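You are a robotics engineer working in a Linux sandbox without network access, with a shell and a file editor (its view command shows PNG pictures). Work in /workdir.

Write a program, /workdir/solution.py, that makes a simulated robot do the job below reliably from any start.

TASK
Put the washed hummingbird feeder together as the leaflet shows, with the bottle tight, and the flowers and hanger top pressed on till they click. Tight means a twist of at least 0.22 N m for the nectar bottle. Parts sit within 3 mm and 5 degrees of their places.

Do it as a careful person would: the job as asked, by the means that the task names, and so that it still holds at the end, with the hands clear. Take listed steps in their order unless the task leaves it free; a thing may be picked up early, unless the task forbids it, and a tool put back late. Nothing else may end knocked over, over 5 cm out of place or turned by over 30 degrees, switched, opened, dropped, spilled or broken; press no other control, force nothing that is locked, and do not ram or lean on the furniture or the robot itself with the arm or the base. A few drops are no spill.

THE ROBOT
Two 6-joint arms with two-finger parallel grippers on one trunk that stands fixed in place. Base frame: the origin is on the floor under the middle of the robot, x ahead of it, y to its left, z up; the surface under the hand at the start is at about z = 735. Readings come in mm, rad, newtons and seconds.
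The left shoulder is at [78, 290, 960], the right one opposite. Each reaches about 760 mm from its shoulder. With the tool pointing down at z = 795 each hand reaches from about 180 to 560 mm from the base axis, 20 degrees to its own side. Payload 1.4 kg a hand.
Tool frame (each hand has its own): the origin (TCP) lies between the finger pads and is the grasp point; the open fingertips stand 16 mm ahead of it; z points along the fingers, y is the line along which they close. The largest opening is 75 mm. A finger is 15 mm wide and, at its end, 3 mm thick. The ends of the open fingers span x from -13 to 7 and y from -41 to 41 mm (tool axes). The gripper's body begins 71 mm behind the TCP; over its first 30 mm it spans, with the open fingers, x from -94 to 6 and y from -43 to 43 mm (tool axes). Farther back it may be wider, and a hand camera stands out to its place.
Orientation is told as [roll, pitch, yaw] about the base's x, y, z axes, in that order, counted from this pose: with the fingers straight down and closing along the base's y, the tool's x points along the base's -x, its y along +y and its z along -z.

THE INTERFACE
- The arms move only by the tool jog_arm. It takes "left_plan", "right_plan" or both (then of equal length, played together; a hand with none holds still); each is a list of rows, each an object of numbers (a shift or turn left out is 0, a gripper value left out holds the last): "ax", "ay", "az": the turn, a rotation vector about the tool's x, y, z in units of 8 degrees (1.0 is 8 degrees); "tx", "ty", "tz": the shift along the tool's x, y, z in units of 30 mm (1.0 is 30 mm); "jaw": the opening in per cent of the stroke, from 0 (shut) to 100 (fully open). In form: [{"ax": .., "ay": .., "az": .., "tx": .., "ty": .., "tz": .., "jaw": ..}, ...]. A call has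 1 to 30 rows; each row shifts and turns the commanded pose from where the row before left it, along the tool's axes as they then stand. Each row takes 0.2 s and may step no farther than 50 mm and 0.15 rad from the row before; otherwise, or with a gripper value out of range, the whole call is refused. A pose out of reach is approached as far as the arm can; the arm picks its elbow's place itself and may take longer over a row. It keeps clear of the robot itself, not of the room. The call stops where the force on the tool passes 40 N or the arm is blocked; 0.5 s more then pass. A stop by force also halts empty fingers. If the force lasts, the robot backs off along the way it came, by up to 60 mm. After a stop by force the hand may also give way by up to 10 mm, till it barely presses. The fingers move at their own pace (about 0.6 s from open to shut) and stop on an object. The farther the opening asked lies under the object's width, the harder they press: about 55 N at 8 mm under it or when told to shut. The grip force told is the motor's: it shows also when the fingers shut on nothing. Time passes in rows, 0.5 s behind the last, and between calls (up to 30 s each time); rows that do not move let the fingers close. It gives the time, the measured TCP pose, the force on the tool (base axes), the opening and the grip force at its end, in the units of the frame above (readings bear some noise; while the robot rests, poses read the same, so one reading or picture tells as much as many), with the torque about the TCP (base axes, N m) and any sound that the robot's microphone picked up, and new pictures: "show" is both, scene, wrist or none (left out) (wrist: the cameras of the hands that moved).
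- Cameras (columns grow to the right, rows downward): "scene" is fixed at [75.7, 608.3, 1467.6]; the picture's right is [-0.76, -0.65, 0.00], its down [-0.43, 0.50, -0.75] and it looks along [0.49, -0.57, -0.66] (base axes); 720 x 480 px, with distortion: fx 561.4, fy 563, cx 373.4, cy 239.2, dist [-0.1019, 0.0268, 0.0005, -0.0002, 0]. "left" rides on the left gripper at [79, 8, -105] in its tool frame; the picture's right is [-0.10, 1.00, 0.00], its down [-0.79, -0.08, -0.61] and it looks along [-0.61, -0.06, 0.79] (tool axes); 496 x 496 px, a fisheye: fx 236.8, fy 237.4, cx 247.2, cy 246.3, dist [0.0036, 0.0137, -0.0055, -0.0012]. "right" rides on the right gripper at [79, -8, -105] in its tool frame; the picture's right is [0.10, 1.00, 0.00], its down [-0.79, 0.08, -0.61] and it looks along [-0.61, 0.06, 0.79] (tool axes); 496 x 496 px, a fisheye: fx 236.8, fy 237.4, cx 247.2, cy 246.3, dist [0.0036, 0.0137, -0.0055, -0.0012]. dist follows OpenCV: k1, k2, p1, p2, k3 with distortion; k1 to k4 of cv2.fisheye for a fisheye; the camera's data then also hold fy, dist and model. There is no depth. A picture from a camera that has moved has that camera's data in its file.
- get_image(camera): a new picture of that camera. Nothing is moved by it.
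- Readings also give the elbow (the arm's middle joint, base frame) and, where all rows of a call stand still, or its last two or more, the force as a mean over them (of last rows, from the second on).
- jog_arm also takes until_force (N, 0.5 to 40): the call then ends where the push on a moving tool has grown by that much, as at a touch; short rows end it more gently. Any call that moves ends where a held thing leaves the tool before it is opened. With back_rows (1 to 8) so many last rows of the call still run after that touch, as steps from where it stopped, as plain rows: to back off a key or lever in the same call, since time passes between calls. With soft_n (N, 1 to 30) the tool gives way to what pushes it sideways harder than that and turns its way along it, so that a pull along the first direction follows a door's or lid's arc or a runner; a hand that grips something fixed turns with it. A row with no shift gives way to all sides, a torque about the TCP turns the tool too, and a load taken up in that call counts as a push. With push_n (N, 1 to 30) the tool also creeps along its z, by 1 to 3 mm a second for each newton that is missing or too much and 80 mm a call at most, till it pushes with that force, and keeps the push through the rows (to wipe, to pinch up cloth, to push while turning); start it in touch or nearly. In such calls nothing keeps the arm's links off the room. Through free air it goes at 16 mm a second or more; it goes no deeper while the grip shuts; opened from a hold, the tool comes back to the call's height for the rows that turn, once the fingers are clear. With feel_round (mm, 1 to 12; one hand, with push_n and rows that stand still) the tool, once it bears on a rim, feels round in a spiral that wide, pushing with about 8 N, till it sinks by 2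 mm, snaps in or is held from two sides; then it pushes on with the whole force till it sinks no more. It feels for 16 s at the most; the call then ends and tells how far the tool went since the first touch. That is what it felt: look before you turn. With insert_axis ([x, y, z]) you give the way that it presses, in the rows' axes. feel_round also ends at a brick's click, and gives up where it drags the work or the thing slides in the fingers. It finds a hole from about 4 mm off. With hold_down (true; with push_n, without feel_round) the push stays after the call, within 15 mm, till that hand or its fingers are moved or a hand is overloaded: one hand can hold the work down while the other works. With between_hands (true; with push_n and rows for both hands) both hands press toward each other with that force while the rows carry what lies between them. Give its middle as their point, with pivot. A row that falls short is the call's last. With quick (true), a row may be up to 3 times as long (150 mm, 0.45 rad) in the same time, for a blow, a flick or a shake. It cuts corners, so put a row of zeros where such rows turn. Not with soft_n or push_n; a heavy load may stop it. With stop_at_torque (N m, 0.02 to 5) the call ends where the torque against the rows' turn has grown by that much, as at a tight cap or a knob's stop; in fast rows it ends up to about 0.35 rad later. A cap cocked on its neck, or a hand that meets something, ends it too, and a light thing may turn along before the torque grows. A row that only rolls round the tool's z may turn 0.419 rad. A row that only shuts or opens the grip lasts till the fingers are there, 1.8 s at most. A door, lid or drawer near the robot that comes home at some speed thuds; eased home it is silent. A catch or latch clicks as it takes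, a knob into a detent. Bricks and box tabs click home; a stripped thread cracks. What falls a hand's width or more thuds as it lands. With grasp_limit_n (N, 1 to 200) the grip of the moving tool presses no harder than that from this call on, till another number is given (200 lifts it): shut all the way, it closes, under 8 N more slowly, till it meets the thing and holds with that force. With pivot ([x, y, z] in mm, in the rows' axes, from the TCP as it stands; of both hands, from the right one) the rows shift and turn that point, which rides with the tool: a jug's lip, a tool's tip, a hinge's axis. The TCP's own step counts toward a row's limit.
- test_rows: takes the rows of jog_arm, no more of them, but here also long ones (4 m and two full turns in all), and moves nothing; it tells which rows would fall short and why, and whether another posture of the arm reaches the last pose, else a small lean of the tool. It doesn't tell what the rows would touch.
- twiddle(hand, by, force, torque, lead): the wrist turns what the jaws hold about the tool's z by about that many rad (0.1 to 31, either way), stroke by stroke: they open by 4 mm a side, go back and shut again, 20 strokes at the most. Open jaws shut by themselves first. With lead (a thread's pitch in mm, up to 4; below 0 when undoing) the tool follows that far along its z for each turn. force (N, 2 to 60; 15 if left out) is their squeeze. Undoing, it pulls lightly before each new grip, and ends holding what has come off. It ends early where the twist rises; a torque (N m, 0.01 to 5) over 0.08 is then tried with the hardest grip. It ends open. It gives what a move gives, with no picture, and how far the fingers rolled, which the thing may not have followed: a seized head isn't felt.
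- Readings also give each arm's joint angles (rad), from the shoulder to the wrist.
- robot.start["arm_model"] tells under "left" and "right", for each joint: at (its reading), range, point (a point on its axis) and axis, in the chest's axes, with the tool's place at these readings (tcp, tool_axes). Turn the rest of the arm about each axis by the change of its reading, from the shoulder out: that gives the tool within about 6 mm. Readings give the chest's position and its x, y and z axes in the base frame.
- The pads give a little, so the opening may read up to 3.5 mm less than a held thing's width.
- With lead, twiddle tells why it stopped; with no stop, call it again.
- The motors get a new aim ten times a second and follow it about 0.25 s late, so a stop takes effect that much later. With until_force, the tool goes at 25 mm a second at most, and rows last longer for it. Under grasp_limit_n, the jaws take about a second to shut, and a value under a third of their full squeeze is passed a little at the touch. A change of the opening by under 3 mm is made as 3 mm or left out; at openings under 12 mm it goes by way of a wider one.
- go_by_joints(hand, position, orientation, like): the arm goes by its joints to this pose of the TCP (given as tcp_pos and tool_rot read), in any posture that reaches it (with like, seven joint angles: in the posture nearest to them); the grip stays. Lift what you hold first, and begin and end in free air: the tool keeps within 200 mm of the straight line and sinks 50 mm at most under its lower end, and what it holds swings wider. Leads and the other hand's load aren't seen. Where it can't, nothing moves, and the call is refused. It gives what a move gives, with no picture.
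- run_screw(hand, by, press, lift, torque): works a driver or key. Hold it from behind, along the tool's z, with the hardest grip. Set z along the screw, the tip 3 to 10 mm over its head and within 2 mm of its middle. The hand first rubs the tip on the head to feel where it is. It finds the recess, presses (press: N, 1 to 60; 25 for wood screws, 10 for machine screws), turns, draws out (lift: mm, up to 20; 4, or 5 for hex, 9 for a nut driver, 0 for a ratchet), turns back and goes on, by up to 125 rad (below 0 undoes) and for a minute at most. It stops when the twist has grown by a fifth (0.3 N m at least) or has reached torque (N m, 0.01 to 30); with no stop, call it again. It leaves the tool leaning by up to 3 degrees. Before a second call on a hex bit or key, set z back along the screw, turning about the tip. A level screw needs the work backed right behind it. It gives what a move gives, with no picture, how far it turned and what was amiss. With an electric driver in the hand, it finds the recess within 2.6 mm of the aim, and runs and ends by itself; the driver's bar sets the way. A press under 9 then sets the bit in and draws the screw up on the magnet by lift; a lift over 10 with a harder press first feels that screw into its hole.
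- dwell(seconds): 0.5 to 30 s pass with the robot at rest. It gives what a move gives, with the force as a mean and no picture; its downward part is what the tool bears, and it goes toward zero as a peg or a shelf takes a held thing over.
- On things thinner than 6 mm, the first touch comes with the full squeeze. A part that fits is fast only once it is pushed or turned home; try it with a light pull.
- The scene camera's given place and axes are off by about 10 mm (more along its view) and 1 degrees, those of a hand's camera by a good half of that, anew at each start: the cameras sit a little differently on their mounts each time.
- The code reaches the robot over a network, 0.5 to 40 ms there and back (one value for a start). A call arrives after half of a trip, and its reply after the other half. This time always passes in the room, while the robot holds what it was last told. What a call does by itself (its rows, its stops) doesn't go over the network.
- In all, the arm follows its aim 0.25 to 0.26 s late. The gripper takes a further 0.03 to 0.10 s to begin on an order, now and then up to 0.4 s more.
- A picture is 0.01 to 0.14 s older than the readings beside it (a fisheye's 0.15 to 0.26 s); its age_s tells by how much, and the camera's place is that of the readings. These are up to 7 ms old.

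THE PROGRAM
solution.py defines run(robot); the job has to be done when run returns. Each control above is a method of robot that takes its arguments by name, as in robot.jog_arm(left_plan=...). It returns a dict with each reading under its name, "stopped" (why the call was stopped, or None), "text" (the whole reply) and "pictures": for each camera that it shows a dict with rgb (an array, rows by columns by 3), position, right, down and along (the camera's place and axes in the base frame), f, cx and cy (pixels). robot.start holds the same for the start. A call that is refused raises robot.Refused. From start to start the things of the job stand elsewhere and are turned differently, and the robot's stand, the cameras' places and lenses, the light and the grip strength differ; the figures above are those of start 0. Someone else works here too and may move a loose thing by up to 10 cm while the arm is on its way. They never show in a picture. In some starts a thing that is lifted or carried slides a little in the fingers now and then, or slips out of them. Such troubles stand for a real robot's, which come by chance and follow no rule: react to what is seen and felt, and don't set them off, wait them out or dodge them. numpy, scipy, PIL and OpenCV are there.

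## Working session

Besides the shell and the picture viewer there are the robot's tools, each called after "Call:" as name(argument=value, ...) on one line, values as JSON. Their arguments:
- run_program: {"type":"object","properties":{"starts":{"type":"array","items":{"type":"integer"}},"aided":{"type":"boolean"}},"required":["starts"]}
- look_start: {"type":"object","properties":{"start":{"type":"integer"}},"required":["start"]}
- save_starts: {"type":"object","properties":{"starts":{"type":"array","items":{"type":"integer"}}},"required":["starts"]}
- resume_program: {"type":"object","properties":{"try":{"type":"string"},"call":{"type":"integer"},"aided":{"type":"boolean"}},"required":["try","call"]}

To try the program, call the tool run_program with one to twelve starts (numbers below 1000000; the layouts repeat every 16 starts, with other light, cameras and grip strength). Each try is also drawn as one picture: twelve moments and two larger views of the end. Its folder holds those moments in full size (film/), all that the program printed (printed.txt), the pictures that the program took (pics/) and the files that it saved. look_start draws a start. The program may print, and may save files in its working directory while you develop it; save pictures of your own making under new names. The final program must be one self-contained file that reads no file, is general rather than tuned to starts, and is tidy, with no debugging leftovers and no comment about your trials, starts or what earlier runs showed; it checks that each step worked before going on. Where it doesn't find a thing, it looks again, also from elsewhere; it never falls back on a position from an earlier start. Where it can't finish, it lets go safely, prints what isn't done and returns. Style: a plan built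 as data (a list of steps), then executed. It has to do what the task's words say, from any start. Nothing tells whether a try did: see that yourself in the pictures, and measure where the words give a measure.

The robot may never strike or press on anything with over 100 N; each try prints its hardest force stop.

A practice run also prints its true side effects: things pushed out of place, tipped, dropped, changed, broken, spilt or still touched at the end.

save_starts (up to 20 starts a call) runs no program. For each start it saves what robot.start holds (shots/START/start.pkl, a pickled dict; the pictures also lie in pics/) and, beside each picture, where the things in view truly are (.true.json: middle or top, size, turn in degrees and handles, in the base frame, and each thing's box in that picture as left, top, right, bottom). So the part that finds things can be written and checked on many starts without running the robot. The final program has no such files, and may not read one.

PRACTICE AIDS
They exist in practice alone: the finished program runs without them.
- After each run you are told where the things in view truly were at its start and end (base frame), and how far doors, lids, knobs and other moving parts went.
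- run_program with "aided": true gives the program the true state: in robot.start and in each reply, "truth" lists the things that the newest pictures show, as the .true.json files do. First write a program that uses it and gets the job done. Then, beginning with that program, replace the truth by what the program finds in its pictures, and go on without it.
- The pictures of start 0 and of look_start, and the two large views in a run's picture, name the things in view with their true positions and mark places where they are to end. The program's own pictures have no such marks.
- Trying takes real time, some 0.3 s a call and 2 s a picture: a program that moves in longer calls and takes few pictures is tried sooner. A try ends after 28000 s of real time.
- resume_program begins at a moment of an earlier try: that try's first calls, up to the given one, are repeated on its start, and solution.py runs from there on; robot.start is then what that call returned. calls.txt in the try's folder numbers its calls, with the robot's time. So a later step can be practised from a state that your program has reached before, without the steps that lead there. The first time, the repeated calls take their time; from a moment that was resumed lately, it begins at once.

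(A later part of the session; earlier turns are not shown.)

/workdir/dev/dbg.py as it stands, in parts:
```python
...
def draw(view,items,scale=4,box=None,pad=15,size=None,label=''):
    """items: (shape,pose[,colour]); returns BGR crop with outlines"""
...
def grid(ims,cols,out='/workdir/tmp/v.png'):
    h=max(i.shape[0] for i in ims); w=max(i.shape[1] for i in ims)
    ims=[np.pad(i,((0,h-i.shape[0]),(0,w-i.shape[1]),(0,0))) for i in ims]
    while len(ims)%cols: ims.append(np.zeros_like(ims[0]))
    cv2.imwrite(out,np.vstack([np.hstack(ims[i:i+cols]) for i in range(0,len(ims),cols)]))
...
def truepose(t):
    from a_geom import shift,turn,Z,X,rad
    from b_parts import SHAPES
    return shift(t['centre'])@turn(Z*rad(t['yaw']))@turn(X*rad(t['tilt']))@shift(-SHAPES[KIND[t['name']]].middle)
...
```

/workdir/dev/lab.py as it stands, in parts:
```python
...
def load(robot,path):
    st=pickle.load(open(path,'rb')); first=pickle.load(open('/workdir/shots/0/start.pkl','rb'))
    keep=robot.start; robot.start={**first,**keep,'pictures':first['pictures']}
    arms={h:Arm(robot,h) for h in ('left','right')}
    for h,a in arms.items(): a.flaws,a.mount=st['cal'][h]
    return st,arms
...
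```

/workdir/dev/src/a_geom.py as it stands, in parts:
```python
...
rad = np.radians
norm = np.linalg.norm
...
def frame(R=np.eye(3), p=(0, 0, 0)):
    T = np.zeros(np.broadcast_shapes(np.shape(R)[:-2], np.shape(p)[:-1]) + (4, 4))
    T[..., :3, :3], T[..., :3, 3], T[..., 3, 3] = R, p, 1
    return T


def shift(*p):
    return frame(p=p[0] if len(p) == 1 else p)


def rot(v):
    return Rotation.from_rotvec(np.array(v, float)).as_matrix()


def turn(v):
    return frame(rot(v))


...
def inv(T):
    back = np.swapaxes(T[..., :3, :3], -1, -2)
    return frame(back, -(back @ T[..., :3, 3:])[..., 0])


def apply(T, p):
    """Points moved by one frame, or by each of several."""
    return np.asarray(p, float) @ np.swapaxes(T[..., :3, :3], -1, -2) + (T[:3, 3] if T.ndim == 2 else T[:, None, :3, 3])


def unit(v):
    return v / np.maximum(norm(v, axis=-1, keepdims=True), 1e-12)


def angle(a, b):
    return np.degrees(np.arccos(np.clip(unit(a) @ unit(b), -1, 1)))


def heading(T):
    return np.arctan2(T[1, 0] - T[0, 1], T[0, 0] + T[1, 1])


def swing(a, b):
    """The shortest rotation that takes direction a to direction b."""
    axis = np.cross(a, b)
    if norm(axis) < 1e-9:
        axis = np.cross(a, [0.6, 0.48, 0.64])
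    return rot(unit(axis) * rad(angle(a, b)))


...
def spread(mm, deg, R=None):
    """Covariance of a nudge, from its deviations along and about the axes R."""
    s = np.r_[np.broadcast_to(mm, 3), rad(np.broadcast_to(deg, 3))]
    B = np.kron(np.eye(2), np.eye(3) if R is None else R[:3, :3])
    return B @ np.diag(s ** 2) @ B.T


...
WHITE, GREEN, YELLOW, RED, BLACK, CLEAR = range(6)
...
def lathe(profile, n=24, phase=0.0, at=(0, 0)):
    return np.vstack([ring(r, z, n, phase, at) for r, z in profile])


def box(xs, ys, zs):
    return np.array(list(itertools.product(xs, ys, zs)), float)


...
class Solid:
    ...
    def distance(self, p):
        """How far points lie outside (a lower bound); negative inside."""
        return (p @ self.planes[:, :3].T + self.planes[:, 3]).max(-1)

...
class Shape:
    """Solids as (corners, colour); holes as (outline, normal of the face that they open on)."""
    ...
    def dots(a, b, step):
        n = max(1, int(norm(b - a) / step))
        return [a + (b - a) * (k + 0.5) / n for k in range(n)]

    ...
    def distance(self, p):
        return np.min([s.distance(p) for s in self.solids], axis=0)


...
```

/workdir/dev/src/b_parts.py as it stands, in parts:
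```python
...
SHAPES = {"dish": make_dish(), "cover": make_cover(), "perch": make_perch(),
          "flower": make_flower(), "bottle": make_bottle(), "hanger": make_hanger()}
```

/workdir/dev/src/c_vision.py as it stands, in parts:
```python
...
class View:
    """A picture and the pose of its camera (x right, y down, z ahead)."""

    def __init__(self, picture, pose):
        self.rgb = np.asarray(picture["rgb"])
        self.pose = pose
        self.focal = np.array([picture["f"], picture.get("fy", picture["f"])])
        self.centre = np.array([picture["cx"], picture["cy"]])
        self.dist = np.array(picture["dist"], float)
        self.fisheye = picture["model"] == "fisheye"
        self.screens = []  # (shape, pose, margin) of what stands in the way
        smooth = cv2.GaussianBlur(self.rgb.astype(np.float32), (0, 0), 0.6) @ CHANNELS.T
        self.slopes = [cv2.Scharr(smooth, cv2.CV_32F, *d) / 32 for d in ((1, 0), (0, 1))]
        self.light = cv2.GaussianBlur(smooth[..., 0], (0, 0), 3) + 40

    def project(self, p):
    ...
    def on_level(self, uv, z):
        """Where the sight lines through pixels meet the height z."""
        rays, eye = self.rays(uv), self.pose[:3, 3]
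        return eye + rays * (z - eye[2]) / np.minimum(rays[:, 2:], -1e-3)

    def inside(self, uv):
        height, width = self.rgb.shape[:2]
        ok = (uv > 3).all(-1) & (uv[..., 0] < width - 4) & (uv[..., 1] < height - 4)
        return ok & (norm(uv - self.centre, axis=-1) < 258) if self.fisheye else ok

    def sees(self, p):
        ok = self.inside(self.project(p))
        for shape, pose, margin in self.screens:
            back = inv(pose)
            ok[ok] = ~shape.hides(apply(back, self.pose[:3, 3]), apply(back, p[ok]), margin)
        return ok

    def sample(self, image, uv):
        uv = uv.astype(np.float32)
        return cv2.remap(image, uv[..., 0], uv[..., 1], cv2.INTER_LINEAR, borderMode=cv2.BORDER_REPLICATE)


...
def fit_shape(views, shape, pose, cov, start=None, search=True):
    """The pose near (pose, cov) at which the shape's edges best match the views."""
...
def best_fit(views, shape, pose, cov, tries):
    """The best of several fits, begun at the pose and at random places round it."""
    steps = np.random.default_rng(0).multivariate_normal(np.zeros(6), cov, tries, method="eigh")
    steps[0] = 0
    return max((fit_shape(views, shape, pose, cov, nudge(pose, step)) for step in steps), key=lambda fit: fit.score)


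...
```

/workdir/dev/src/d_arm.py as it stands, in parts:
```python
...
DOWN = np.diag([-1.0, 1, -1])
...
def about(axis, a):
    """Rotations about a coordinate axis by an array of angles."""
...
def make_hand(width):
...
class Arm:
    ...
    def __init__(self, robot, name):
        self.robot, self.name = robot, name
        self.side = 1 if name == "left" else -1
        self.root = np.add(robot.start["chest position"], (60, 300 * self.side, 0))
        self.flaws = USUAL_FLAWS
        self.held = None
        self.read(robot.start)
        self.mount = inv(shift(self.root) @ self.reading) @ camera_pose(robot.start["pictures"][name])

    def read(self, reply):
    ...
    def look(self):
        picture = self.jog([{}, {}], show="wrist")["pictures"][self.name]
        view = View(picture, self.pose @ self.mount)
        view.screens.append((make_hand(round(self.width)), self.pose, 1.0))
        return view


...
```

```bash
cd /workdir && cat > dev/src/e_world.py <<'E'
from d_arm import *  # dev
from b_parts import *  # dev
# ---------------------------------------------------------------------------
# What is on the table, and the room that it leaves for the hands
# ---------------------------------------------------------------------------

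TABLE_TOP, MAT_TOP = 735.0, 747.0
MAT_HALF = np.array([165.0, 355.0])
LEAFLET = Shape([(np.vstack([box((168, 300), (-208, 208), (-12,)), box((275, 300), (-208, 208), (310,))]), WHITE)], step=100)


def skin(corners, spacing):
    """Points along the edges and face diagonals of a convex body."""
    pairs = {tuple(sorted(pair)) for face in ConvexHull(corners).simplices for pair in itertools.combinations(face, 2)}
    points = np.vstack([corners, *(Shape.dots(corners[a], corners[b], spacing) for a, b in pairs)])
    return points[np.unique(np.floor(points / (0.6 * spacing)), axis=0, return_index=True)[1]]


@lru_cache(None)
def hand_skin(width):
    solids = make_hand(width).solids
    body = box((-94, 9), (-48, 48), (-100, -62))
    camera = box((64, 94), (-22, 22), (-127, -96))
    boom = box((0, 70), (-12, 12), (-135, -115))
    wrist = lathe([(36, -100), (36, -250)], 8, at=(-44, 0))
    return np.vstack([s.corners for s in solids] + [skin(s.corners, 3 + k) for k, s in enumerate(solids[:-1])]
                     + [body, camera, *(skin(s, 14) for s in (body, camera, boom, wrist))])


@lru_cache(None)
def part_skin(kind):
    return np.vstack([skin(s.corners, 5) for s in SHAPES[kind].solids])


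class Part:
    """A part, where it was last seen, and how well."""

    def __init__(self, kind, pose, merit=0.0):
        self.kind, self.pose, self.merit = kind, pose, merit

    @property
    def shape(self):
        return SHAPES[self.kind]

    @property
    def middle(self):
        return apply(self.pose, self.shape.middle)

    @property
    def tilt(self):
        return angle(self.pose[:3, 2], Z)


class World:
    """The table, the mat (a frame at the middle of its top), the leaflet behind it, and the parts."""

    def __init__(self, mat, dish):
        self.mat = mat
        self.dish = Part("dish", dish)
        self.parts = [self.dish]
        self.mounted = {}  # seat: the part on it

    @property
    def feeder(self):
        return [self.dish, *self.mounted.values()]

    def loose(self, kind=None):
        return [part for part in self.parts if part not in self.feeder and kind in (None, part.kind)]

    def put(self, part, pose):
        """Notes a new pose; the feeder's parts move together."""
        move = pose @ inv(part.pose)
        for each in self.feeder if part in self.feeder else [part]:
            each.pose = move @ each.pose

    def off_mat(self, p):
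        """How far points lie beside the mat; negative over it."""
        return (abs(apply(inv(self.mat), p)[..., :2]) - MAT_HALF).max(-1)

    def ground(self, p):
        return np.where(self.off_mat(p) < 0, MAT_TOP, TABLE_TOP)

    def room(self, poses, points, ignore=(), most=25.0):
        """The least distance from the points, carried to each pose, to anything."""
        p = apply(poses, points)
        room = np.minimum(p[..., 2] - TABLE_TOP, np.maximum(self.off_mat(p) - 1, p[..., 2] - MAT_TOP))
        room = np.minimum(np.minimum(room, most), LEAFLET.distance(apply(inv(self.mat), p)))
        for part in self.parts:
            if part not in ignore:
                near = ((p - part.middle) ** 2).sum(-1) < (part.shape.radius + most) ** 2
                if near.any():
                    room[near] = np.minimum(room[near], part.shape.distance(apply(inv(part.pose), p[near])))
        return room.min(-1)
E
cat > dev/src/g_find.py <<'E'
from e_world import *  # dev
# ---------------------------------------------------------------------------
# Finding the mat and the coloured parts
# ---------------------------------------------------------------------------

# How many there are, their colour, the middle of their thickest piece, and half its thickness.
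Looks = namedtuple("Looks", "count colour core half")
LOOKS = {"perch": Looks(6, GREEN, (0, 0, 7.5), 7.5), "flower": Looks(6, YELLOW, (0, 0, 11), 8),
         "cover": Looks(1, RED, (0, 0, 7), 25), "hanger": Looks(1, RED, (0, 0, 8), 9), "bottle": Looks(1, RED, (0, 0, 7.5), 7.5)}
HUES = {GREEN: (85, 175, 0.25, 0.06), YELLOW: (40, 68, 0.25, 0.45), RED: (335, 372, 0.16, 0.25)}  # hues, least saturation and value
SIGHT = 430.0  # parts farther from the camera than this are not judged


def tinted(view, colour):
    first, last, saturation, value = HUES[colour]
    h, s, v = cv2.split(view.hsv)
    return ((h - first) % 360 < last - first) & (s > saturation) & (v > value)


def find_mat(views, dish):
    """The rectangle that holds most grey and least wood in the views, seen from above."""
    step, cells = 3.0, np.arange(-200, 201)
    points = apply(shift(dish[:3, 3]), np.stack(np.meshgrid(cells * step, cells * step, [0], indexing="ij"), -1).reshape(-1, 3))
    votes = np.zeros((2, len(points)))
    for view in views:
        h, s, v = view.sample(view.hsv, view.project(points).reshape(len(cells), -1, 2)).reshape(-1, 3).T
        weight = view.sees(points) / norm(points - view.pose[:3, 3], axis=1) ** 6
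        votes += weight * np.array([(s < 0.25) & (v > 0.3), (s > 0.25) & (abs(h - 30) < 10)])
    grey = ((votes[0] - votes[1]) / (votes.sum(0) + 700.0 ** -6)).reshape(len(cells), -1)
    found = []
    for yaw in np.arange(-15, 15.1, 0.25):
        level = cv2.warpAffine(grey, cv2.getRotationMatrix2D((200, 200), -yaw, 1), grey.shape)
        held = cv2.blur(level, tuple(int(n) for n in MAT_HALF[::-1] // step * 2 + 1))
        at = cells[list(np.unravel_index(held.argmax(), held.shape))] * step
        found.append((held.max(), shift(dish[:3, 3]) @ turn(Z * rad(yaw)) @ shift(*at, 0)))
    return max(found, key=lambda pair: pair[0])[1]


def screen(view, world, *sought):
    """Lets everything known, but for the parts sought, stand in the way of the view."""
    view.screens[1:] = [(LEAFLET, world.mat, 0)] + [(p.shape, p.pose, 0.5) for p in world.parts if p not in sought]


def paint(view, shape, pose, margin=0):
    """The pixels that a shape's opaque solids cover."""
    mask = np.zeros(view.rgb.shape[:2], np.uint8)
    for solid, colour in zip(shape.solids, shape.colours):
        if colour != CLEAR:
            outline = cv2.convexHull(np.rint(view.project(apply(pose, solid.corners)) * 8).astype(np.int32))
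            cv2.fillConvexPoly(mask, outline, 1, shift=3)
    return cv2.dilate(mask, np.ones((2 * margin + 1,) * 2, np.uint8)) > 0


@lru_cache(None)
def grains(kind):
    """Points that fill a part's coloured surface, counted from its core, and the size of a cell that they fill."""
    shape = SHAPES[kind]
    cell = shape.radius / 11
    p = shape.middle + np.mgrid[-15:16, -15:16, -15:16].reshape(3, -1).T * cell * 0.75
    depth = np.min([s.distance(p) for s, colour in zip(shape.solids, shape.colours) if colour != CLEAR], axis=0)
    return p[(depth < -0.1 * cell) & (depth > -cell)] - LOOKS[kind].core, cell


def overlap(view, gain, kind, cores, R):
    """For each place of the core and orientation, the sum of gain under the part's silhouette, and its area."""
    points, cell = grains(kind)
    pitch = cell * view.focal[0] / norm(cores[0] - view.pose[:3, 3])
    corner, size = view.project(cores[0]) - 32 * pitch, 64
    coarse = view.sample(cv2.GaussianBlur(gain, (0, 0), 0.3 * pitch), corner + pitch * np.mgrid[:size, :size].transpose(2, 1, 0))
    cells = np.clip(np.rint((view.project(apply(frame(R, cores), points)) - corner) / pitch), 0, size - 1).astype(int)
    covered = np.zeros((len(R), size * size), np.float32)
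    np.put_along_axis(covered, cells[..., 1] * size + cells[..., 0], 1, 1)
    return covered @ coarse.ravel() * pitch ** 2, covered.sum(1) * pitch ** 2


def guesses(view, gain, kind, pixel, ground):
    """Poses in which a part whose core shows at the pixel fills the gain: the best for each side up."""
    rng = np.random.default_rng(0)
    shape, core = SHAPES[kind], np.array(LOOKS[kind].core)
    level = about(2, rad(np.arange(0, 360, 5)))
    R = np.concatenate([level, level @ DOWN, Rotation.random(700, 0).as_matrix()])
    heights = -(apply(frame(R), shape.corners - core)[..., 2]).min(1)
    cores = view.on_level([pixel], ground + heights[:, None])
    scores = overlap(view, gain, kind, cores, R)[0]
    sides = np.r_[[0] * len(level), [1] * len(level), 2 + (R[2 * len(level):, 2] @ np.c_[Z, -Z, X, -X, Y, -Y]).argmax(1)]
    found = []
    for side in range(8):
        k = np.flatnonzero(sides == side)[scores[sides == side].argmax()]
        T = frame(R[k], cores[k])
        if scores[k] > 0.6 * scores.max() - 1 or side < 2:
            for deg in (10, 5, 3):
                moves = rng.normal(size=(60, 6)) * np.r_[[0.006 * deg * shape.radius] * 2, 0, [rad(deg) * (side > 1)] * 2, rad(deg)]
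                moves[0] = 0
                tries = frame(rot(moves[:, 3:]) @ T[:3, :3], T[:3, 3] + moves[:, :3])
                T = tries[overlap(view, gain, kind, tries[:, :3, 3], tries[:, :3, :3])[0].argmax()]
            found.append((T @ shift(-core), side < 2))
    return found


def identify(view, world, kind, pixel, gain, known=None):
    """The part of this kind that best explains the colour at a pixel, or None."""
    shape, core, eye = SHAPES[kind], LOOKS[kind].core, view.pose[:3, 3]
    place = view.on_level([pixel], MAT_TOP + 8)[0]
    starts = guesses(view, gain, kind, pixel, world.ground(place)) + ([(known.pose, known.tilt % 178 < 2)] if known else [])
    found = []
    for pose, level in starts:
        sight = swing(Z, unit(apply(pose, core) - eye))
        cov = spread((3, 3, 7), 0, sight) + spread(0, (0.7, 0.7, 8) if level else 250 / (shape.radius + 10))
        fit = best_fit([view], shape, pose, cov, 2)
        total, area = overlap(view, gain, kind, apply(fit.pose, core)[None], fit.pose[None, :3, :3])
        found.append((fit, total[0], area[0], level))
    most = max(total for _, total, _, _ in found)
    fit, total, area, level = max(found, key=lambda f: f[0].score + 0.7 * f[1] / max(most, 1) + 0.05 * f[3])
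    log("    guess", kind, place, [(round(angle(f.pose[:3, 2], Z)), round(f.score, 2), round(t / max(most, 1), 2)) for f, t, _, _ in found], total / area, fit.count)  # dev
    if fit.score > 0.33 and total > 0.3 * area:
        return Part(kind, fit.pose, fit.score + 0.3 * total / area - norm(place - eye) / 800)


def bedded(world, part, eye):
    """The part's pose, slid along the line of sight until it rests on what is under it."""
    slides = np.arange(-14, 14.1, 0.5)
    poses = shift(slides[:, None] * unit(part.middle - eye)) @ part.pose
    room = world.room(poses, part_skin(part.kind), [part], most=8)
    return poses[np.argmin(abs(room) + 0.05 * abs(slides))]


def take_stock(world, view, held=None, recheck=()):
    """Brings the loose parts in the view up to date: forgets those that are gone, adds those that are new."""
    eye = view.pose[:3, 3]
    blocked = paint(view, *view.screens[0][:2], 3) | ~view.inside(np.indices(view.rgb.shape[:2]).transpose(1, 2, 0)[..., ::-1])
    masks = {colour: tinted(view, colour) for colour in HUES}
    for part in world.loose():
        screen(view, world, part)
        core = apply(part.pose, [LOOKS[part.kind].core])
        if part is not held and norm(core - eye) < SIGHT and view.sees(apply(part.pose, grains(part.kind)[0] + LOOKS[part.kind].core)).mean() > 0.7:
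            if masks[LOOKS[part.kind].colour][paint(view, part.shape, part.pose) & ~blocked].mean() < 0.3:
                log("  gone", part.kind, part.middle)  # dev
                world.parts.remove(part)
    for colour, mask in masks.items():
        kinds = [kind for kind, looks in LOOKS.items() if looks.colour == colour]
        free = cv2.morphologyEx(mask.astype(np.uint8), cv2.MORPH_CLOSE, np.ones((3, 3), np.uint8)) > 0
        outlines = cv2.findContours(free.astype(np.uint8), cv2.RETR_EXTERNAL, cv2.CHAIN_APPROX_NONE)[0]
        free = cv2.drawContours(free.astype(np.uint8), outlines, -1, 1, -1) > 0
        settled = [p for p in world.parts if p not in recheck]
        unknown = blocked.copy()
        for part in settled:
            if part.kind in kinds and (eye - part.middle) @ view.pose[:3, 2] < 0:
                unknown |= paint(view, part.shape, part.pose, 5)
        free &= ~unknown
        others = np.any([m for c, m in masks.items() if c != colour], axis=0)
        for _ in range(14):
            depth = cv2.distanceTransform(free.astype(np.uint8), cv2.DIST_L2, 5)
            pixel = np.unravel_index(cv2.GaussianBlur(depth, (0, 0), 1.5).argmax(), depth.shape)[::-1]
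            thick = depth[pixel[::-1]]
            if thick < 3:
                break
            place = view.on_level([pixel], MAT_TOP + 8)
            gain = np.where(free, 1, np.where(unknown | others, -0.1, -1)).astype(np.float32)
            size = thick * norm(place - eye) / view.focal[0]
            on_table = (abs(apply(inv(world.mat), place)[0, :2] + (40, 0)) < (330, 560)).all()
            screen(view, world, *world.parts)
            part = None
            if on_table and norm(place - eye) < SIGHT and view.sees(place)[0]:
                screen(view, world, *recheck)
                known = min((p for p in recheck if p.kind in kinds), key=lambda p: norm(p.middle - place), default=None)
                known = known if known and norm(known.middle - place) < known.shape.radius + 15 else None
                parts = [identify(view, world, kind, pixel, gain, known if known and known.kind == kind else None)
                         for kind in kinds if 0.6 < size / LOOKS[kind].half < 3.6]
                part = max(filter(None, parts), key=lambda p: p.merit, default=None)
            if part:
                unknown |= paint(view, part.shape, part.pose, 3)
                note(world, part, eye)
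            free &= ~unknown & (norm(np.indices(free.shape).T - pixel, axis=-1).T > 1.5 * thick)


def note(world, seen, eye):
    """Files a sighting under the part that it must be; the better sighting counts."""
    same = sorted(world.loose(seen.kind), key=lambda p: norm(p.middle - seen.middle))
    if same and norm(same[0].middle - seen.middle) < 0.9 * seen.shape.radius:
        part = same[0]
    elif sum(p.kind == seen.kind for p in world.parts) < LOOKS[seen.kind].count:
        part = Part(seen.kind, seen.pose, -np.inf)
        world.parts.append(part)
    elif same:
        part = min(same, key=lambda p: p.merit)
    else:
        return
    log("  seen", seen.kind, seen.middle, seen.tilt, seen.merit, "was", part.merit)  # dev
    if seen.merit > part.merit:
        part.pose, part.merit = seen.pose, seen.merit
        part.pose = bedded(world, part, eye)
E
python - <<'E'
p='/workdir/dev/src/c_vision.py'; s=open(p).read()
s=s.replace('''    def __init__(self, picture, pose):
        self.rgb = np.asarray(picture["rgb"])
''','''    def __init__(self, picture, pose, white=(180, 180, 180)):
        self.rgb = np.asarray(picture["rgb"])
        self.hsv = cv2.cvtColor((self.rgb / white).astype(np.float32), cv2.COLOR_RGB2HSV)
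''')
open(p,'w').write(s)
p='/workdir/dev/src/d_arm.py'; s=open(p).read()
s=s.replace('''View(picture, self.pose @ self.mount)''','''View(picture, self.pose @ self.mount, self.white)''').replace('''        self.held = None
''','''        self.held = None
        self.white = np.full(3, 180.0)  # the colour of the grey mat in this hand's camera
''')
open(p,'w').write(s)
E
cat > tmp/s2.py <<'E'
import sys; sys.path[:0]=['/workdir/dev/src','/workdir/dev']
from g_find import *
import pickle,dbg,time,devlog
devlog.S['quiet']=len(sys.argv)<3
d=pickle.load(open(f'/workdir/runs/{sys.argv[1]}/survey.pkl','rb'))
def white(v):
    P=apply(d['dish'],np.mgrid[-120:121:8,-120:121:8,0:1].reshape(3,-1).T); P=P[v.sees(P)]
    return v.sample(v.rgb,v.project(P)[None])[0]
def mk(o,w):
    v=View(o['picture'],o['pose'],w); v.screens.append((make_hand(75),o['hand'],1.)); return v
W={h:np.median(np.vstack([white(mk(o,np.full(3,180))) for o in d['views'] if o['arm']==h and mk(o,np.full(3,180)).sees(d['dish'][None,:3,3])[0]]),0) for h in('left','right')}
views=[mk(o,W[o['arm']]) for o in d['views']]
t0=time.time(); mat=find_mat(views,d['dish']); print(W,mat[:3,3],np.degrees(heading(mat)),time.time()-t0)
w=World(mat,d['dish']); ims=[]
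for v in views:
    take_stock(w,v,recheck=w.loose())
print(time.time()-t0)
T={}
for o in d['views']:
    for t in o['truth']: T[tuple(t['centre'])]=t
T=[t for t in T.values() if t['name'] in dbg.KIND]
# align
def near(p): return min((t for t in T if dbg.KIND[t['name']]==p.kind),key=lambda t:norm(p.middle-t['centre']))
A=np.array([p.middle[:2] for p in w.parts]); B=np.array([near(p)['centre'][:2] for p in w.parts])
M=cv2.estimateAffinePartial2D(A,B,ransacReprojThreshold=8)[0]; a=np.arctan2(M[1,0],M[0,0]); R=about(2,a); off=np.median(B-A@R[:2,:2].T,0); G=frame(R,(*off,0))
print('mat',(G@mat)[:3,3],np.degrees(heading(G@mat)),len(w.parts),len(T))
for p in w.parts:
    t=near(p); print(p.kind,apply(G,p.middle)-t['centre'],'tilt',round(p.tilt),t['tilt'],'yaw',round((np.degrees(heading(G@p.pose))-t['yaw']+180)%360-180),round(p.merit,2))
for v in views:
    screen(v,w,*w.parts); ims.append(dbg.draw(v,[(p.shape,p.pose) for p in w.parts]+[(Shape([(box((-165,165),(-355,355),(-12,0)),WHITE)],step=8),mat,(255,0,0))],scale=1.3,box=np.array([0,0,496,330])))
dbg.grid(ims,3)
E
python tmp/s2.py 030_start3 v
```

```text
{'left': array([163., 167., 165.]), 'right': array([180., 183., 177.])} [564.9 -60.9 747. ] -1.7500000000000002 0.5407559871673584
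[0]     guess perch [452.9 152.3 755. ] [(0, 0.67, np.float64(0.96)), (180, 0.39, np.float64(0.41)), (2, 0.66, np.float64(0.98)), (154, 0.44, np.float64(0.8)), (40, 0.47, np.float64(0.71)), (122, 0.41, np.float64(0.78)), (134, 0.54, np.float64(0.79)), (5, 0.63, np.float64(1.0))] 0.54 246
[0]   seen perch [460.6 127.9 742.2] 0.37 0.31 was -inf
[0]     guess perch [522.3 265.3 755. ] [(0, 0.78, np.float64(1.0)), (180, 0.51, np.float64(0.25)), (2, 0.78, np.float64(1.0)), (128, 0.42, np.float64(0.57)), (118, 0.31, np.float64(0.36)), (119, 0.37, np.float64(0.64)), (87, 0.68, np.float64(0.91))] 0.57 226
[0]   seen perch [520.7 251.3 747.4] 0.47 0.61 was -inf
[0]     guess perch [561.4 320.4 755. ] [(0, 0.83, np.float64(1.0)), (180, 0.54, np.float64(0.41)), (1, 0.83, np.float64(1.0)), (146, 0.37, np.float64(0.77)), (130, 0.46, np.float64(0.83))] 0.52 232
[0]   seen perch [582.9 325.3 736.3] 0.44 0.64 was -inf
[0]     guess cover [623.8 188.6 755. ] [(1, 0.69, np.float64(0.98)), (179, 0.89, np.float64(1.0)), (1, 0.69, np.float64(0.99)), (179, 0.89, np.float64(1.0)), (125, 0.19, np.float64(0.49))] 0.99 280
[0]   seen cover [643.8 180.2 740.9] 179.27 0.73 was -inf
[0]     guess perch [450.8  78.6 755. ] [(0, 0.76, np.float64(0.99)), (179, 0.48, np.float64(0.86)), (1, 0.76, np.float64(0.99)), (168, 0.54, np.float64(0.87)), (125, 0.52, np.float64(1.0)), (94, 0.33, np.float64(0.65)), (164, 0.48, np.float64(0.89)), (107, 0.43, np.float64(0.87))] 0.84 247
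[0]   seen perch [446.   65.7 747.2] 0.28 0.73 was -inf
[0]     guess perch [535.4  62.9 755. ] [(0, 0.74, np.float64(1.0)), (179, 0.46, np.float64(0.49)), (1, 0.73, np.float64(0.99)), (71, 0.39, np.float64(0.64)), (65, 0.31, np.float64(0.4)), (118, 0.4, np.float64(0.6)), (75, 0.37, np.float64(0.59))] 0.56 251
[0]   seen perch [532.9  58.7 747.8] 0.42 0.57 was -inf
[0]     guess perch [531.9 263.3 755. ] [(0, 0.86, np.float64(0.99)), (179, 0.54, np.float64(0.77)), (2, 0.86, np.float64(1.0)), (90, 0.49, np.float64(0.73)), (53, 0.64, np.float64(0.47)), (62, 0.37, np.float64(0.66)), (158, 0.56, np.float64(0.92)), (107, 0.37, np.float64(0.79)), (1, 0.86, np.float64(0.99))] 0.51 126
[0]   seen perch [521.4 256.8 749.5] 0.38 0.68 was 0.61
[0]     guess perch [570.1 306.8 755. ] [(1, 0.86, np.float64(0.83)), (179, 0.86, np.float64(0.87)), (4, 0.86, np.float64(0.82)), (176, 0.89, np.float64(0.87)), (102, 0.36, np.float64(0.75)), (95, 0.48, np.float64(0.93)), (87, 0.87, np.float64(0.94)), (128, 0.5, np.float64(0.88)), (1, 0.86, np.float64(1.0))] 0.32 100
[0]   seen perch [583.9 331.2 737.2] 0.93 0.57 was 0.64
[0]     guess cover [627.2 179.7 755. ] [(1, 0.68, np.float64(1.0)), (180, 0.89, np.float64(1.0)), (1, 0.68, np.float64(1.0)), (180, 0.89, np.float64(0.99)), (66, 0.19, np.float64(0.61)), (180, 0.89, np.float64(0.99))] 0.99 257
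[0]   seen cover [644.  180.9 743.8] 179.75 0.80 was 0.73
[0]     guess perch [442.  252.5 755. ] [(1, 0.71, np.float64(1.0)), (179, 0.42, np.float64(0.62)), (17, 0.62, np.float64(0.98)), (163, 0.51, np.float64(0.82)), (104, 0.55, np.float64(0.82)), (98, 0.3, np.float64(0.32)), (63, 0.44, np.float64(0.66))] 0.82 250
[0]   seen perch [444.1 244.1 746.9] 0.55 0.54 was -inf
[0]     guess perch [457.7 147.9 755. ] [(0, 0.71, np.float64(1.0)), (179, 0.47, np.float64(0.45)), (27, 0.51, np.float64(0.78)), (132, 0.35, np.float64(0.75)), (59, 0.42, np.float64(0.74)), (115, 0.42, np.float64(0.78)), (90, 0.47, np.float64(0.91)), (87, 0.63, np.float64(0.99)), (1, 0.72, np.float64(1.0))] 0.63 249
[0]   seen perch [460.4 135.4 747.1] 0.67 0.49 was 0.31
[0]     guess perch [529.6 259.8 755. ] [(0, 0.65, np.float64(0.99)), (180, 0.48, np.float64(0.63)), (2, 0.63, np.float64(0.97)), (163, 0.57, np.float64(1.0)), (59, 0.26, np.float64(0.49)), (100, 0.46, np.float64(0.59)), (72, 0.45, np.float64(0.74)), (0, 0.65, np.float64(1.0))] 0.62 253
[0]   seen perch [530.2 255.9 744.8] 0.42 0.34 was 0.68
[0]     guess perch [540.1  58.4 755. ] [(1, 0.58, np.float64(0.67)), (179, 0.29, np.float64(-0.75)), (98, 0.51, np.float64(1.0)), (100, 0.45, np.float64(0.67)), (63, 0.43, np.float64(0.76)), (1, 0.58, np.float64(0.64))] 0.28 130
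[0]     guess perch [540.1  58.4 755. ] [(1, 0.58, np.float64(0.67)), (179, 0.29, np.float64(-0.75)), (98, 0.51, np.float64(1.0)), (100, 0.45, np.float64(0.67)), (63, 0.43, np.float64(0.76)), (1, 0.58, np.float64(0.64))] 0.28 130
[0]     guess perch [540.1  58.4 755. ] [(1, 0.58, np.float64(0.67)), (179, 0.29, np.float64(-0.75)), (98, 0.51, np.float64(1.0)), (100, 0.45, np.float64(0.67)), (63, 0.43, np.float64(0.76)), (1, 0.58, np.float64(0.64))] 0.28 130
[0]     guess perch [540.1  58.4 755. ] [(1, 0.58, np.float64(0.67)), (179, 0.29, np.float64(-0.75)), (98, 0.51, np.float64(1.0)), (100, 0.45, np.float64(0.67)), (63, 0.43, np.float64(0.76)), (1, 0.58, np.float64(0.64))] 0.28 130
[0]     guess perch [540.1  58.4 755. ] [(1, 0.58, np.float64(0.67)), (179, 0.29, np.float64(-0.75)), (98, 0.51, np.float64(1.0)), (100, 0.45, np.float64(0.67)), (63, 0.43, np.float64(0.76)), (1, 0.58, np.float64(0.64))] 0.28 130
[0]     guess perch [540.1  58.4 755. ] [(1, 0.58, np.float64(0.67)), (179, 0.29, np.float64(-0.75)), (98, 0.51, np.float64(1.0)), (100, 0.45, np.float64(0.67)), (63, 0.43, np.float64(0.76)), (1, 0.58, np.float64(0.64))] 0.28 130
[0]     guess perch [540.1  58.4 755. ] [(1, 0.58, np.float64(0.67)), (179, 0.29, np.float64(-0.75)), (98, 0.51, np.float64(1.0)), (100, 0.45, np.float64(0.67)), (63, 0.43, np.float64(0.76)), (1, 0.58, np.float64(0.64))] 0.28 130
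[0]     guess perch [540.1  58.4 755. ] [(1, 0.58, np.float64(0.67)), (179, 0.29, np.float64(-0.75)), (98, 0.51, np.float64(1.0)), (100, 0.45, np.float64(0.67)), (63, 0.43, np.float64(0.76)), (1, 0.58, np.float64(0.64))] 0.28 130
[0]     guess perch [540.1  58.4 755. ] [(1, 0.58, np.float64(0.67)), (179, 0.29, np.float64(-0.75)), (98, 0.51, np.float64(1.0)), (100, 0.45, np.float64(0.67)), (63, 0.43, np.float64(0.76)), (1, 0.58, np.float64(0.64))] 0.28 130
[0]     guess perch [540.1  58.4 755. ] [(1, 0.58, np.float64(0.67)), (179, 0.29, np.float64(-0.75)), (98, 0.51, np.float64(1.0)), (100, 0.45, np.float64(0.67)), (63, 0.43, np.float64(0.76)), (1, 0.58, np.float64(0.64))] 0.28 130
[0]     guess perch [540.1  58.4 755. ] [(1, 0.58, np.float64(0.67)), (179, 0.29, np.float64(-0.75)), (98, 0.51, np.float64(1.0)), (100, 0.45, np.float64(0.67)), (63, 0.43, np.float64(0.76)), (1, 0.58, np.float64(0.64))] 0.28 130
[0]     guess flower [ 371.3 -331.2  755. ] [(0, 0.69, np.float64(0.92)), (180, 0.43, np.float64(0.97)), (13, 0.64, np.float64(1.0)), (151, 0.46, np.float64(0.95)), (133, 0.44, np.float64(0.97)), (135, 0.45, np.float64(0.96)), (129, 0.45, np.float64(0.95)), (132, 0.44, np.float64(0.96))] 0.94 126
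[0]   seen flower [ 376.3 -328.2  739. ] 0.07 0.59 was -inf
[0]     guess flower [ 487.5 -327.9  755. ] [(0, 0.58, np.float64(0.92)), (180, 0.3, np.float64(0.84)), (2, 0.57, np.float64(0.94)), (139, 0.41, np.float64(1.0)), (146, 0.35, np.float64(0.98)), (107, 0.32, np.float64(0.98)), (6, 0.5, np.float64(0.94)), (109, 0.32, np.float64(0.98))] 0.99 131
[0]   seen flower [ 493.1 -326.   746.3] 0.11 0.41 was -inf
[0]     guess flower [ 472.5 -468.3  755. ] [(0, 0.31, np.float64(0.83)), (180, 0.52, np.float64(0.96)), (42, 0.38, np.float64(0.97)), (178, 0.52, np.float64(0.96)), (102, 0.34, np.float64(0.96)), (106, 0.3, np.float64(0.97)), (90, 0.33, np.float64(1.0)), (102, 0.34, np.float64(0.95))] 0.96 145
[0]   seen flower [ 492.2 -474.1  736.9] 179.92 0.35 was -inf
[0]     guess flower [ 494.1 -210.   755. ] [(0, 0.59, np.float64(0.94)), (180, 0.25, np.float64(0.56)), (47, 0.45, np.float64(0.96)), (143, 0.4, np.float64(0.95)), (78, 0.3, np.float64(0.99)), (78, 0.33, np.float64(1.0)), (143, 0.4, np.float64(0.95)), (144, 0.39, np.float64(0.95))] 0.96 133
[0]   seen flower [ 500.6 -206.9  744.8] 0.09 0.35 was -inf
[0]     guess flower [ 540.4 -334.7  755. ] [(0, 0.54, np.float64(0.99)), (180, 0.26, np.float64(0.6)), (1, 0.54, np.float64(1.0)), (147, 0.38, np.float64(0.94)), (138, 0.33, np.float64(0.95)), (65, 0.4, np.float64(0.8)), (65, 0.36, np.float64(0.89)), (113, 0.36, np.float64(0.49))] 0.68 107
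[0]   seen flower [ 540.2 -329.8  749.1] 0.18 0.23 was -inf
[0]     guess flower [ 551.8 -420.5  755. ] [(0, 0.54, np.float64(1.0)), (180, 0.2, np.float64(0.83)), (3, 0.55, np.float64(0.96)), (133, 0.32, np.float64(0.93)), (84, 0.37, np.float64(0.91)), (83, 0.37, np.float64(0.89)), (138, 0.34, np.float64(0.89)), (72, 0.38, np.float64(0.91))] 0.62 135
[0]   seen flower [ 566.2 -421.4  747.9] 0.23 0.20 was -inf
[0]     guess flower [ 489.1 -328.6  755. ] [(0, 0.69, np.float64(0.99)), (180, 0.4, np.float64(1.0)), (32, 0.66, np.float64(0.97)), (156, 0.5, np.float64(0.97)), (135, 0.41, np.float64(1.0)), (29, 0.64, np.float64(0.97)), (27, 0.65, np.float64(0.98)), (29, 0.64, np.float64(0.98)), (0, 0.69, np.float64(0.99))] 1.00 121
[0]   seen flower [ 489.  -328.8  749.1] 0.23 0.68 was 0.41
[0]     guess flower [ 481.1 -468.5  755. ] [(0, 0.47, np.float64(0.98)), (180, 0.65, np.float64(0.99)), (17, 0.5, np.float64(0.97)), (127, 0.43, np.float64(0.97)), (129, 0.42, np.float64(0.98)), (129, 0.38, np.float64(0.95)), (130, 0.39, np.float64(0.98)), (127, 0.43, np.float64(0.97)), (180, 0.66, np.float64(1.0))] 0.97 145
[0]   seen flower [ 488.9 -475.6  739.4] 179.61 0.64 was 0.35
[0]     guess flower [ 539.3 -331.8  755. ] [(0, 0.63, np.float64(1.0)), (180, 0.34, np.float64(0.94)), (5, 0.64, np.float64(0.98)), (148, 0.44, np.float64(0.98)), (147, 0.44, np.float64(0.97)), (123, 0.33, np.float64(0.99)), (147, 0.43, np.float64(0.97)), (123, 0.34, np.float64(1.0)), (0, 0.64, np.float64(1.0))] 1.00 126
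[0]   seen flower [ 541.8 -331.   747.1] 0.41 0.59 was 0.23
[0]     guess flower [ 561.4 -421.9  755. ] [(0, 0.59, np.float64(1.0)), (180, 0.28, np.float64(0.91)), (9, 0.53, np.float64(0.96)), (150, 0.4, np.float64(0.98)), (43, 0.44, np.float64(0.94)), (42, 0.45, np.float64(0.95)), (31, 0.43, np.float64(0.92)), (13, 0.52, np.float64(0.96)), (0, 0.59, np.float64(0.99))] 0.89 128
[0]   seen flower [ 561.7 -423.7  750.8] 0.42 0.50 was 0.20
[0]     guess flower [ 503.7 -212.3  755. ] [(0, 0.58, np.float64(0.87)), (180, 0.25, np.float64(0.71)), (3, 0.74, np.float64(0.91)), (137, 0.38, np.float64(1.0)), (89, 0.36, np.float64(0.79)), (95, 0.25, np.float64(0.94)), (4, 0.72, np.float64(0.9)), (74, 0.29, np.float64(0.92)), (0, 0.74, np.float64(0.94))] 0.43 64
[0]   seen flower [ 495.3 -212.4  751.5] 0.14 0.49 was 0.35
[0]     guess cover [ 578.6 -252.7  755. ] [(0, 0.02, np.float64(-4432.02)), (180, 0.02, np.float64(-4989.89))] -0.70 345
[0]     guess hanger [ 578.6 -252.7  755. ] [(0, 0.2, np.float64(0.72)), (180, 0.23, np.float64(0.48)), (37, 0.4, np.float64(1.0)), (130, 0.35, np.float64(0.74)), (88, 0.3, np.float64(0.76)), (130, 0.34, np.float64(0.7)), (90, 0.28, np.float64(0.8)), (88, 0.28, np.float64(0.7))] 0.82 167
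[0]     guess bottle [ 578.6 -252.7  755. ] [(0, 0.2, np.float64(1.0)), (180, 0.09, np.float64(-1.37)), (10, 0.18, np.float64(0.89)), (58, 0.25, np.float64(0.87)), (51, 0.31, np.float64(0.85)), (50, 0.36, np.float64(0.9)), (48, 0.29, np.float64(0.86))] 0.82 225
[0]   seen hanger [ 593.2 -233.   741.9] 36.93 0.24 was -inf
[0]     guess cover [ 641.2 -442.3  755. ] [(0, 0.05, np.float64(-2940.29)), (180, 0.05, np.float64(-3222.12))] -0.63 344
[0]     guess hanger [ 641.2 -442.3  755. ] [(1, 0.35, np.float64(0.84)), (180, 0.33, np.float64(0.88)), (14, 0.59, np.float64(0.94)), (165, 0.73, np.float64(0.97)), (79, 0.62, np.float64(1.0)), (101, 0.5, np.float64(0.91)), (79, 0.52, np.float64(0.96)), (79, 0.53, np.float64(0.94))] 0.87 146
[0]     guess bottle [ 641.2 -442.3  755. ] [(0, 0.18, np.float64(0.84)), (180, 0.05, np.float64(-1.18)), (45, 0.27, np.float64(0.84)), (137, 0.12, np.float64(0.61)), (72, 0.22, np.float64(0.96)), (34, 0.21, np.float64(0.85)), (82, 0.13, np.float64(0.93)), (95, 0.13, np.float64(1.0))] 0.73 280
[0]   seen hanger [ 651.1 -441.5  731.2] 165.18 0.57 was 0.24
[0]     guess perch [450.6  78.2 755. ] [(0, 0.72, np.float64(1.0)), (180, 0.46, np.float64(0.4)), (1, 0.72, np.float64(1.0)), (79, 0.3, np.float64(0.54)), (67, 0.56, np.float64(0.69)), (92, 0.35, np.float64(0.69)), (1, 0.72, np.float64(0.99))] 0.85 253
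[0]   seen perch [446.5  76.3 746.6] 0.43 0.57 was 0.73
[0]     guess perch [540.1  57.7 755. ] [(0, 0.7, np.float64(0.99)), (178, 0.35, np.float64(0.66)), (4, 0.69, np.float64(1.0)), (152, 0.39, np.float64(0.74)), (132, 0.41, np.float64(0.65)), (121, 0.39, np.float64(0.71)), (78, 0.61, np.float64(0.97)), (125, 0.43, np.float64(0.63)), (0, 0.7, np.float64(0.99))] 0.76 247
[0]   seen perch [534.2  68.3 746.1] 0.39 0.50 was 0.57
[0]     guess perch [457.  147.7 755. ] [(0, 0.8, np.float64(1.0)), (179, 0.59, np.float64(0.7)), (94, 0.62, np.float64(0.92)), (76, 0.45, np.float64(0.7)), (97, 0.53, np.float64(0.58)), (1, 0.79, np.float64(0.99))] 0.72 211
[0]   seen perch [456.  148.7 746.4] 0.40 0.53 was 0.49
[0]     guess flower [ 500.8 -212.4  755. ] [(0, 0.73, np.float64(0.98)), (179, 0.41, np.float64(1.0)), (4, 0.74, np.float64(0.99)), (157, 0.49, np.float64(0.93)), (140, 0.37, np.float64(0.97)), (157, 0.49, np.float64(0.95)), (136, 0.35, np.float64(0.99)), (132, 0.35, np.float64(1.0)), (0, 0.73, np.float64(0.99))] 0.99 118
[0]   seen flower [ 499.6 -212.   753.1] 0.33 0.72 was 0.49
[0]     guess flower [ 376.  -322.8  755. ] [(0, 0.7, np.float64(0.9)), (180, 0.39, np.float64(1.0)), (3, 0.7, np.float64(0.91)), (140, 0.41, np.float64(0.98)), (123, 0.41, np.float64(0.99)), (76, 0.59, np.float64(0.9)), (121, 0.43, np.float64(0.97)), (139, 0.43, np.float64(0.95)), (0, 0.7, np.float64(0.89))] 0.84 132
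[0]   seen flower [ 379.8 -328.8  740. ] 0.32 0.53 was 0.59
[0]     guess flower [ 492.8 -327.7  755. ] [(0, 0.59, np.float64(0.99)), (180, 0.2, np.float64(0.8)), (61, 0.29, np.float64(0.98)), (143, 0.33, np.float64(0.98)), (83, 0.34, np.float64(0.98)), (82, 0.34, np.float64(0.97)), (84, 0.34, np.float64(0.97)), (138, 0.32, np.float64(1.0)), (0, 0.59, np.float64(0.98))] 0.98 138
[0]   seen flower [ 496.9 -329.8  748. ] 0.23 0.39 was 0.68
28.114668130874634
mat [570.  -56.8 747. ] 0.062072845420236854 15 16
dish [3.  0.3 0.2] tilt 0 0 yaw 120 0.0
perch [ 1.9 -0.9  0.7] tilt 0 0 yaw 0 0.53
perch [-0.1  2.1  0.4] tilt 0 0 yaw 1 0.68
perch [-2.1  3.3  0.4] tilt 0 0 yaw 0 0.64
cover [-8.8  1.1 -4.6] tilt 180 0 yaw -74 0.8
perch [1.7 0.  0.5] tilt 0 0 yaw 1 0.73
perch [1.1 1.7 0.7] tilt 0 0 yaw 1 0.57
perch [ 1.8 -0.4  0.6] tilt 1 0 yaw 0 0.54
flower [-0.4 -0.9  0.3] tilt 0 0 yaw -162 0.59
flower [ 0.  -2.6  0.4] tilt 0 0 yaw 125 0.68
flower [ 0.5 -1.2  0.3] tilt 180 180 yaw 17 0.64
flower [3.5 0.7 0.3] tilt 0 0 yaw 127 0.72
flower [-0.8 -2.6  0.3] tilt 0 0 yaw -91 0.59
flower [-0.1 -1.9  0.2] tilt 0 0 yaw -16 0.5
hanger [-13.9  10.3 -22.2] tilt 165 15 yaw 48 0.57
```

```bash
cd /workdir && cat > tmp/s3.py <<'E'
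import sys; sys.path[:0]=['/workdir/dev/src','/workdir/dev']
from g_find import *
import pickle,dbg,time,devlog
devlog.S['quiet']=True
cases=[]
for run in ('030_start0','030_start3'):
    d=pickle.load(open(f'/workdir/runs/{run}/survey.pkl','rb'))
    tr=[t for o in d['views'] for t in o['truth'] if t['name']=='nectar dish'][0]
    D=dbg.truepose(tr); a=(heading(d['dish'])-heading(D)+np.pi/6)%(np.pi/3)-np.pi/6
    G=shift(*d['dish'][:2,3],0)@turn(Z*a)@shift(*-D[:2,3],0)
    for o in d['views']:
        v=View(o['picture'],o['pose']); v.screens.append((make_hand(75),o['hand'],1.))
        for t in o['truth']:
            k=dbg.KIND.get(t['name'])
            if k and t['tilt']==0:
                T=G@dbg.truepose(t); T[2,3]=t['foot_top_z'][0]; dist=norm(T[:3,3]-v.pose[:3,3])
                if dist>380 or not v.sees(apply(T,SHAPES[k].corners)).all(): continue
                F=best_fit([v],SHAPES[k],T,spread((4,4,.1),(.2,.2,25 if k in('flower','hanger') else 3)),6)
                if F.score>.4: cases.append((k,v,F.pose,dist))
pickle.dump([(k,v,T,d) for k,v,T,d in cases],open('tmp/cases.pkl','wb'))
E
python tmp/s3.py; cat > tmp/s4.py <<'E'
import sys; sys.path[:0]=['/workdir/dev/src','/workdir/dev']
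from g_find import *
import pickle
cases=pickle.load(open('tmp/cases.pkl','rb'))
for gamma in (1,1.6,2.2):
    res={}
    for k,v,T,dist in cases:
        img=180*(v.rgb.astype(np.float32)/180)**gamma
        smooth=cv2.GaussianBlur(img,(0,0),.6)@CHANNELS.T
        v.slopes=[cv2.Scharr(smooth,cv2.CV_32F,*d)/32 for d in((1,0),(0,1))]; v.light=cv2.GaussianBlur(smooth[...,0],(0,0),3)+40
        s=unit(T[:3,3]-v.pose[:3,3]); F=fit_shape([v],SHAPES[k],T,spread((2,2,15),0,swing(Z,s))+spread(0,(.3,.3,3)),search=False)
        F=fit_shape([v],SHAPES[k],T,spread((2,2,15),0,swing(Z,s))+spread(0,(.3,.3,3)),F.pose,search=False)
        e=(F.pose[:3,3]-T[:3,3])@s; res.setdefault(k,[]).append((dist,e,F.score))
    print('gamma',gamma)
    for k,r in res.items():
        r=np.array(sorted(r)); print('  ',k,len(r),'score',r[:,2].mean().round(2),'err%',(100*r[:,1]/r[:,0]).mean().round(2),(100*r[:,1]/r[:,0]).std().round(2),[f'{a:.0f}:{b:.1f}' for a,b,_ in r[::max(1,len(r)//8)]])
E
python tmp/s4.py
```

```text
gamma 1
   perch 17 score 0.74 err% 3.33 0.85 ['276:7.9', '285:9.3', '300:8.0', '333:7.8', '336:11.1', '342:9.9', '344:12.5', '349:13.5', '371:21.3']
   cover 3 score 0.69 err% 0.85 0.51 ['325:1.2', '347:2.1', '361:5.6']
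   dish 4 score 0.54 err% 0.18 0.24 ['318:-0.2', '345:-0.1', '354:1.1', '365:1.8']
   flower 16 score 0.67 err% 1.78 1.07 ['251:1.4', '256:-0.0', '260:5.8', '288:3.4', '324:2.6', '350:5.4', '368:9.5', '375:7.8']
   hanger 2 score 0.77 err% -1.49 0.33 ['315:-5.7', '327:-3.8']
   bottle 1 score 0.51 err% 0.43 0.0 ['336:1.4']
gamma 1.6
   perch 17 score 0.75 err% 2.04 0.65 ['276:5.9', '285:6.3', '300:6.6', '333:3.8', '336:7.4', '342:5.6', '344:6.9', '349:9.7', '371:11.1']
   cover 3 score 0.67 err% 0.44 0.58 ['325:-0.2', '347:0.4', '361:4.5']
   dish 4 score 0.61 err% 0.19 0.24 ['318:-0.2', '345:-0.1', '354:1.2', '365:1.9']
   flower 16 score 0.7 err% 1.12 0.75 ['251:0.8', '256:0.7', '260:4.2', '288:4.0', '324:1.5', '350:2.9', '368:1.9', '375:1.2']
   hanger 2 score 0.76 err% -2.53 0.41 ['315:-9.3', '327:-6.9']
   bottle 1 score 0.58 err% 0.0 0.0 ['336:0.0']
gamma 2.2
   perch 17 score 0.69 err% 0.71 0.78 ['276:3.6', '285:3.1', '300:5.2', '333:0.6', '336:2.7', '342:0.9', '344:-0.4', '349:5.3', '371:1.3']
   cover 3 score 0.65 err% -0.14 0.49 ['325:-1.7', '347:-1.5', '361:2.0']
   dish 4 score 0.64 err% 0.21 0.25 ['318:-0.1', '345:-0.1', '354:1.3', '365:2.0']
   flower 16 score 0.71 err% 0.79 0.98 ['251:-0.2', '256:1.5', '260:3.3', '288:4.0', '324:1.1', '350:1.9', '368:-0.1', '375:-2.1']
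   hanger 2 score 0.7 err% -3.84 0.46 ['315:-13.5', '327:-11.0']
   bottle 1 score 0.58 err% -0.36 0.0 ['336:-1.2']
```

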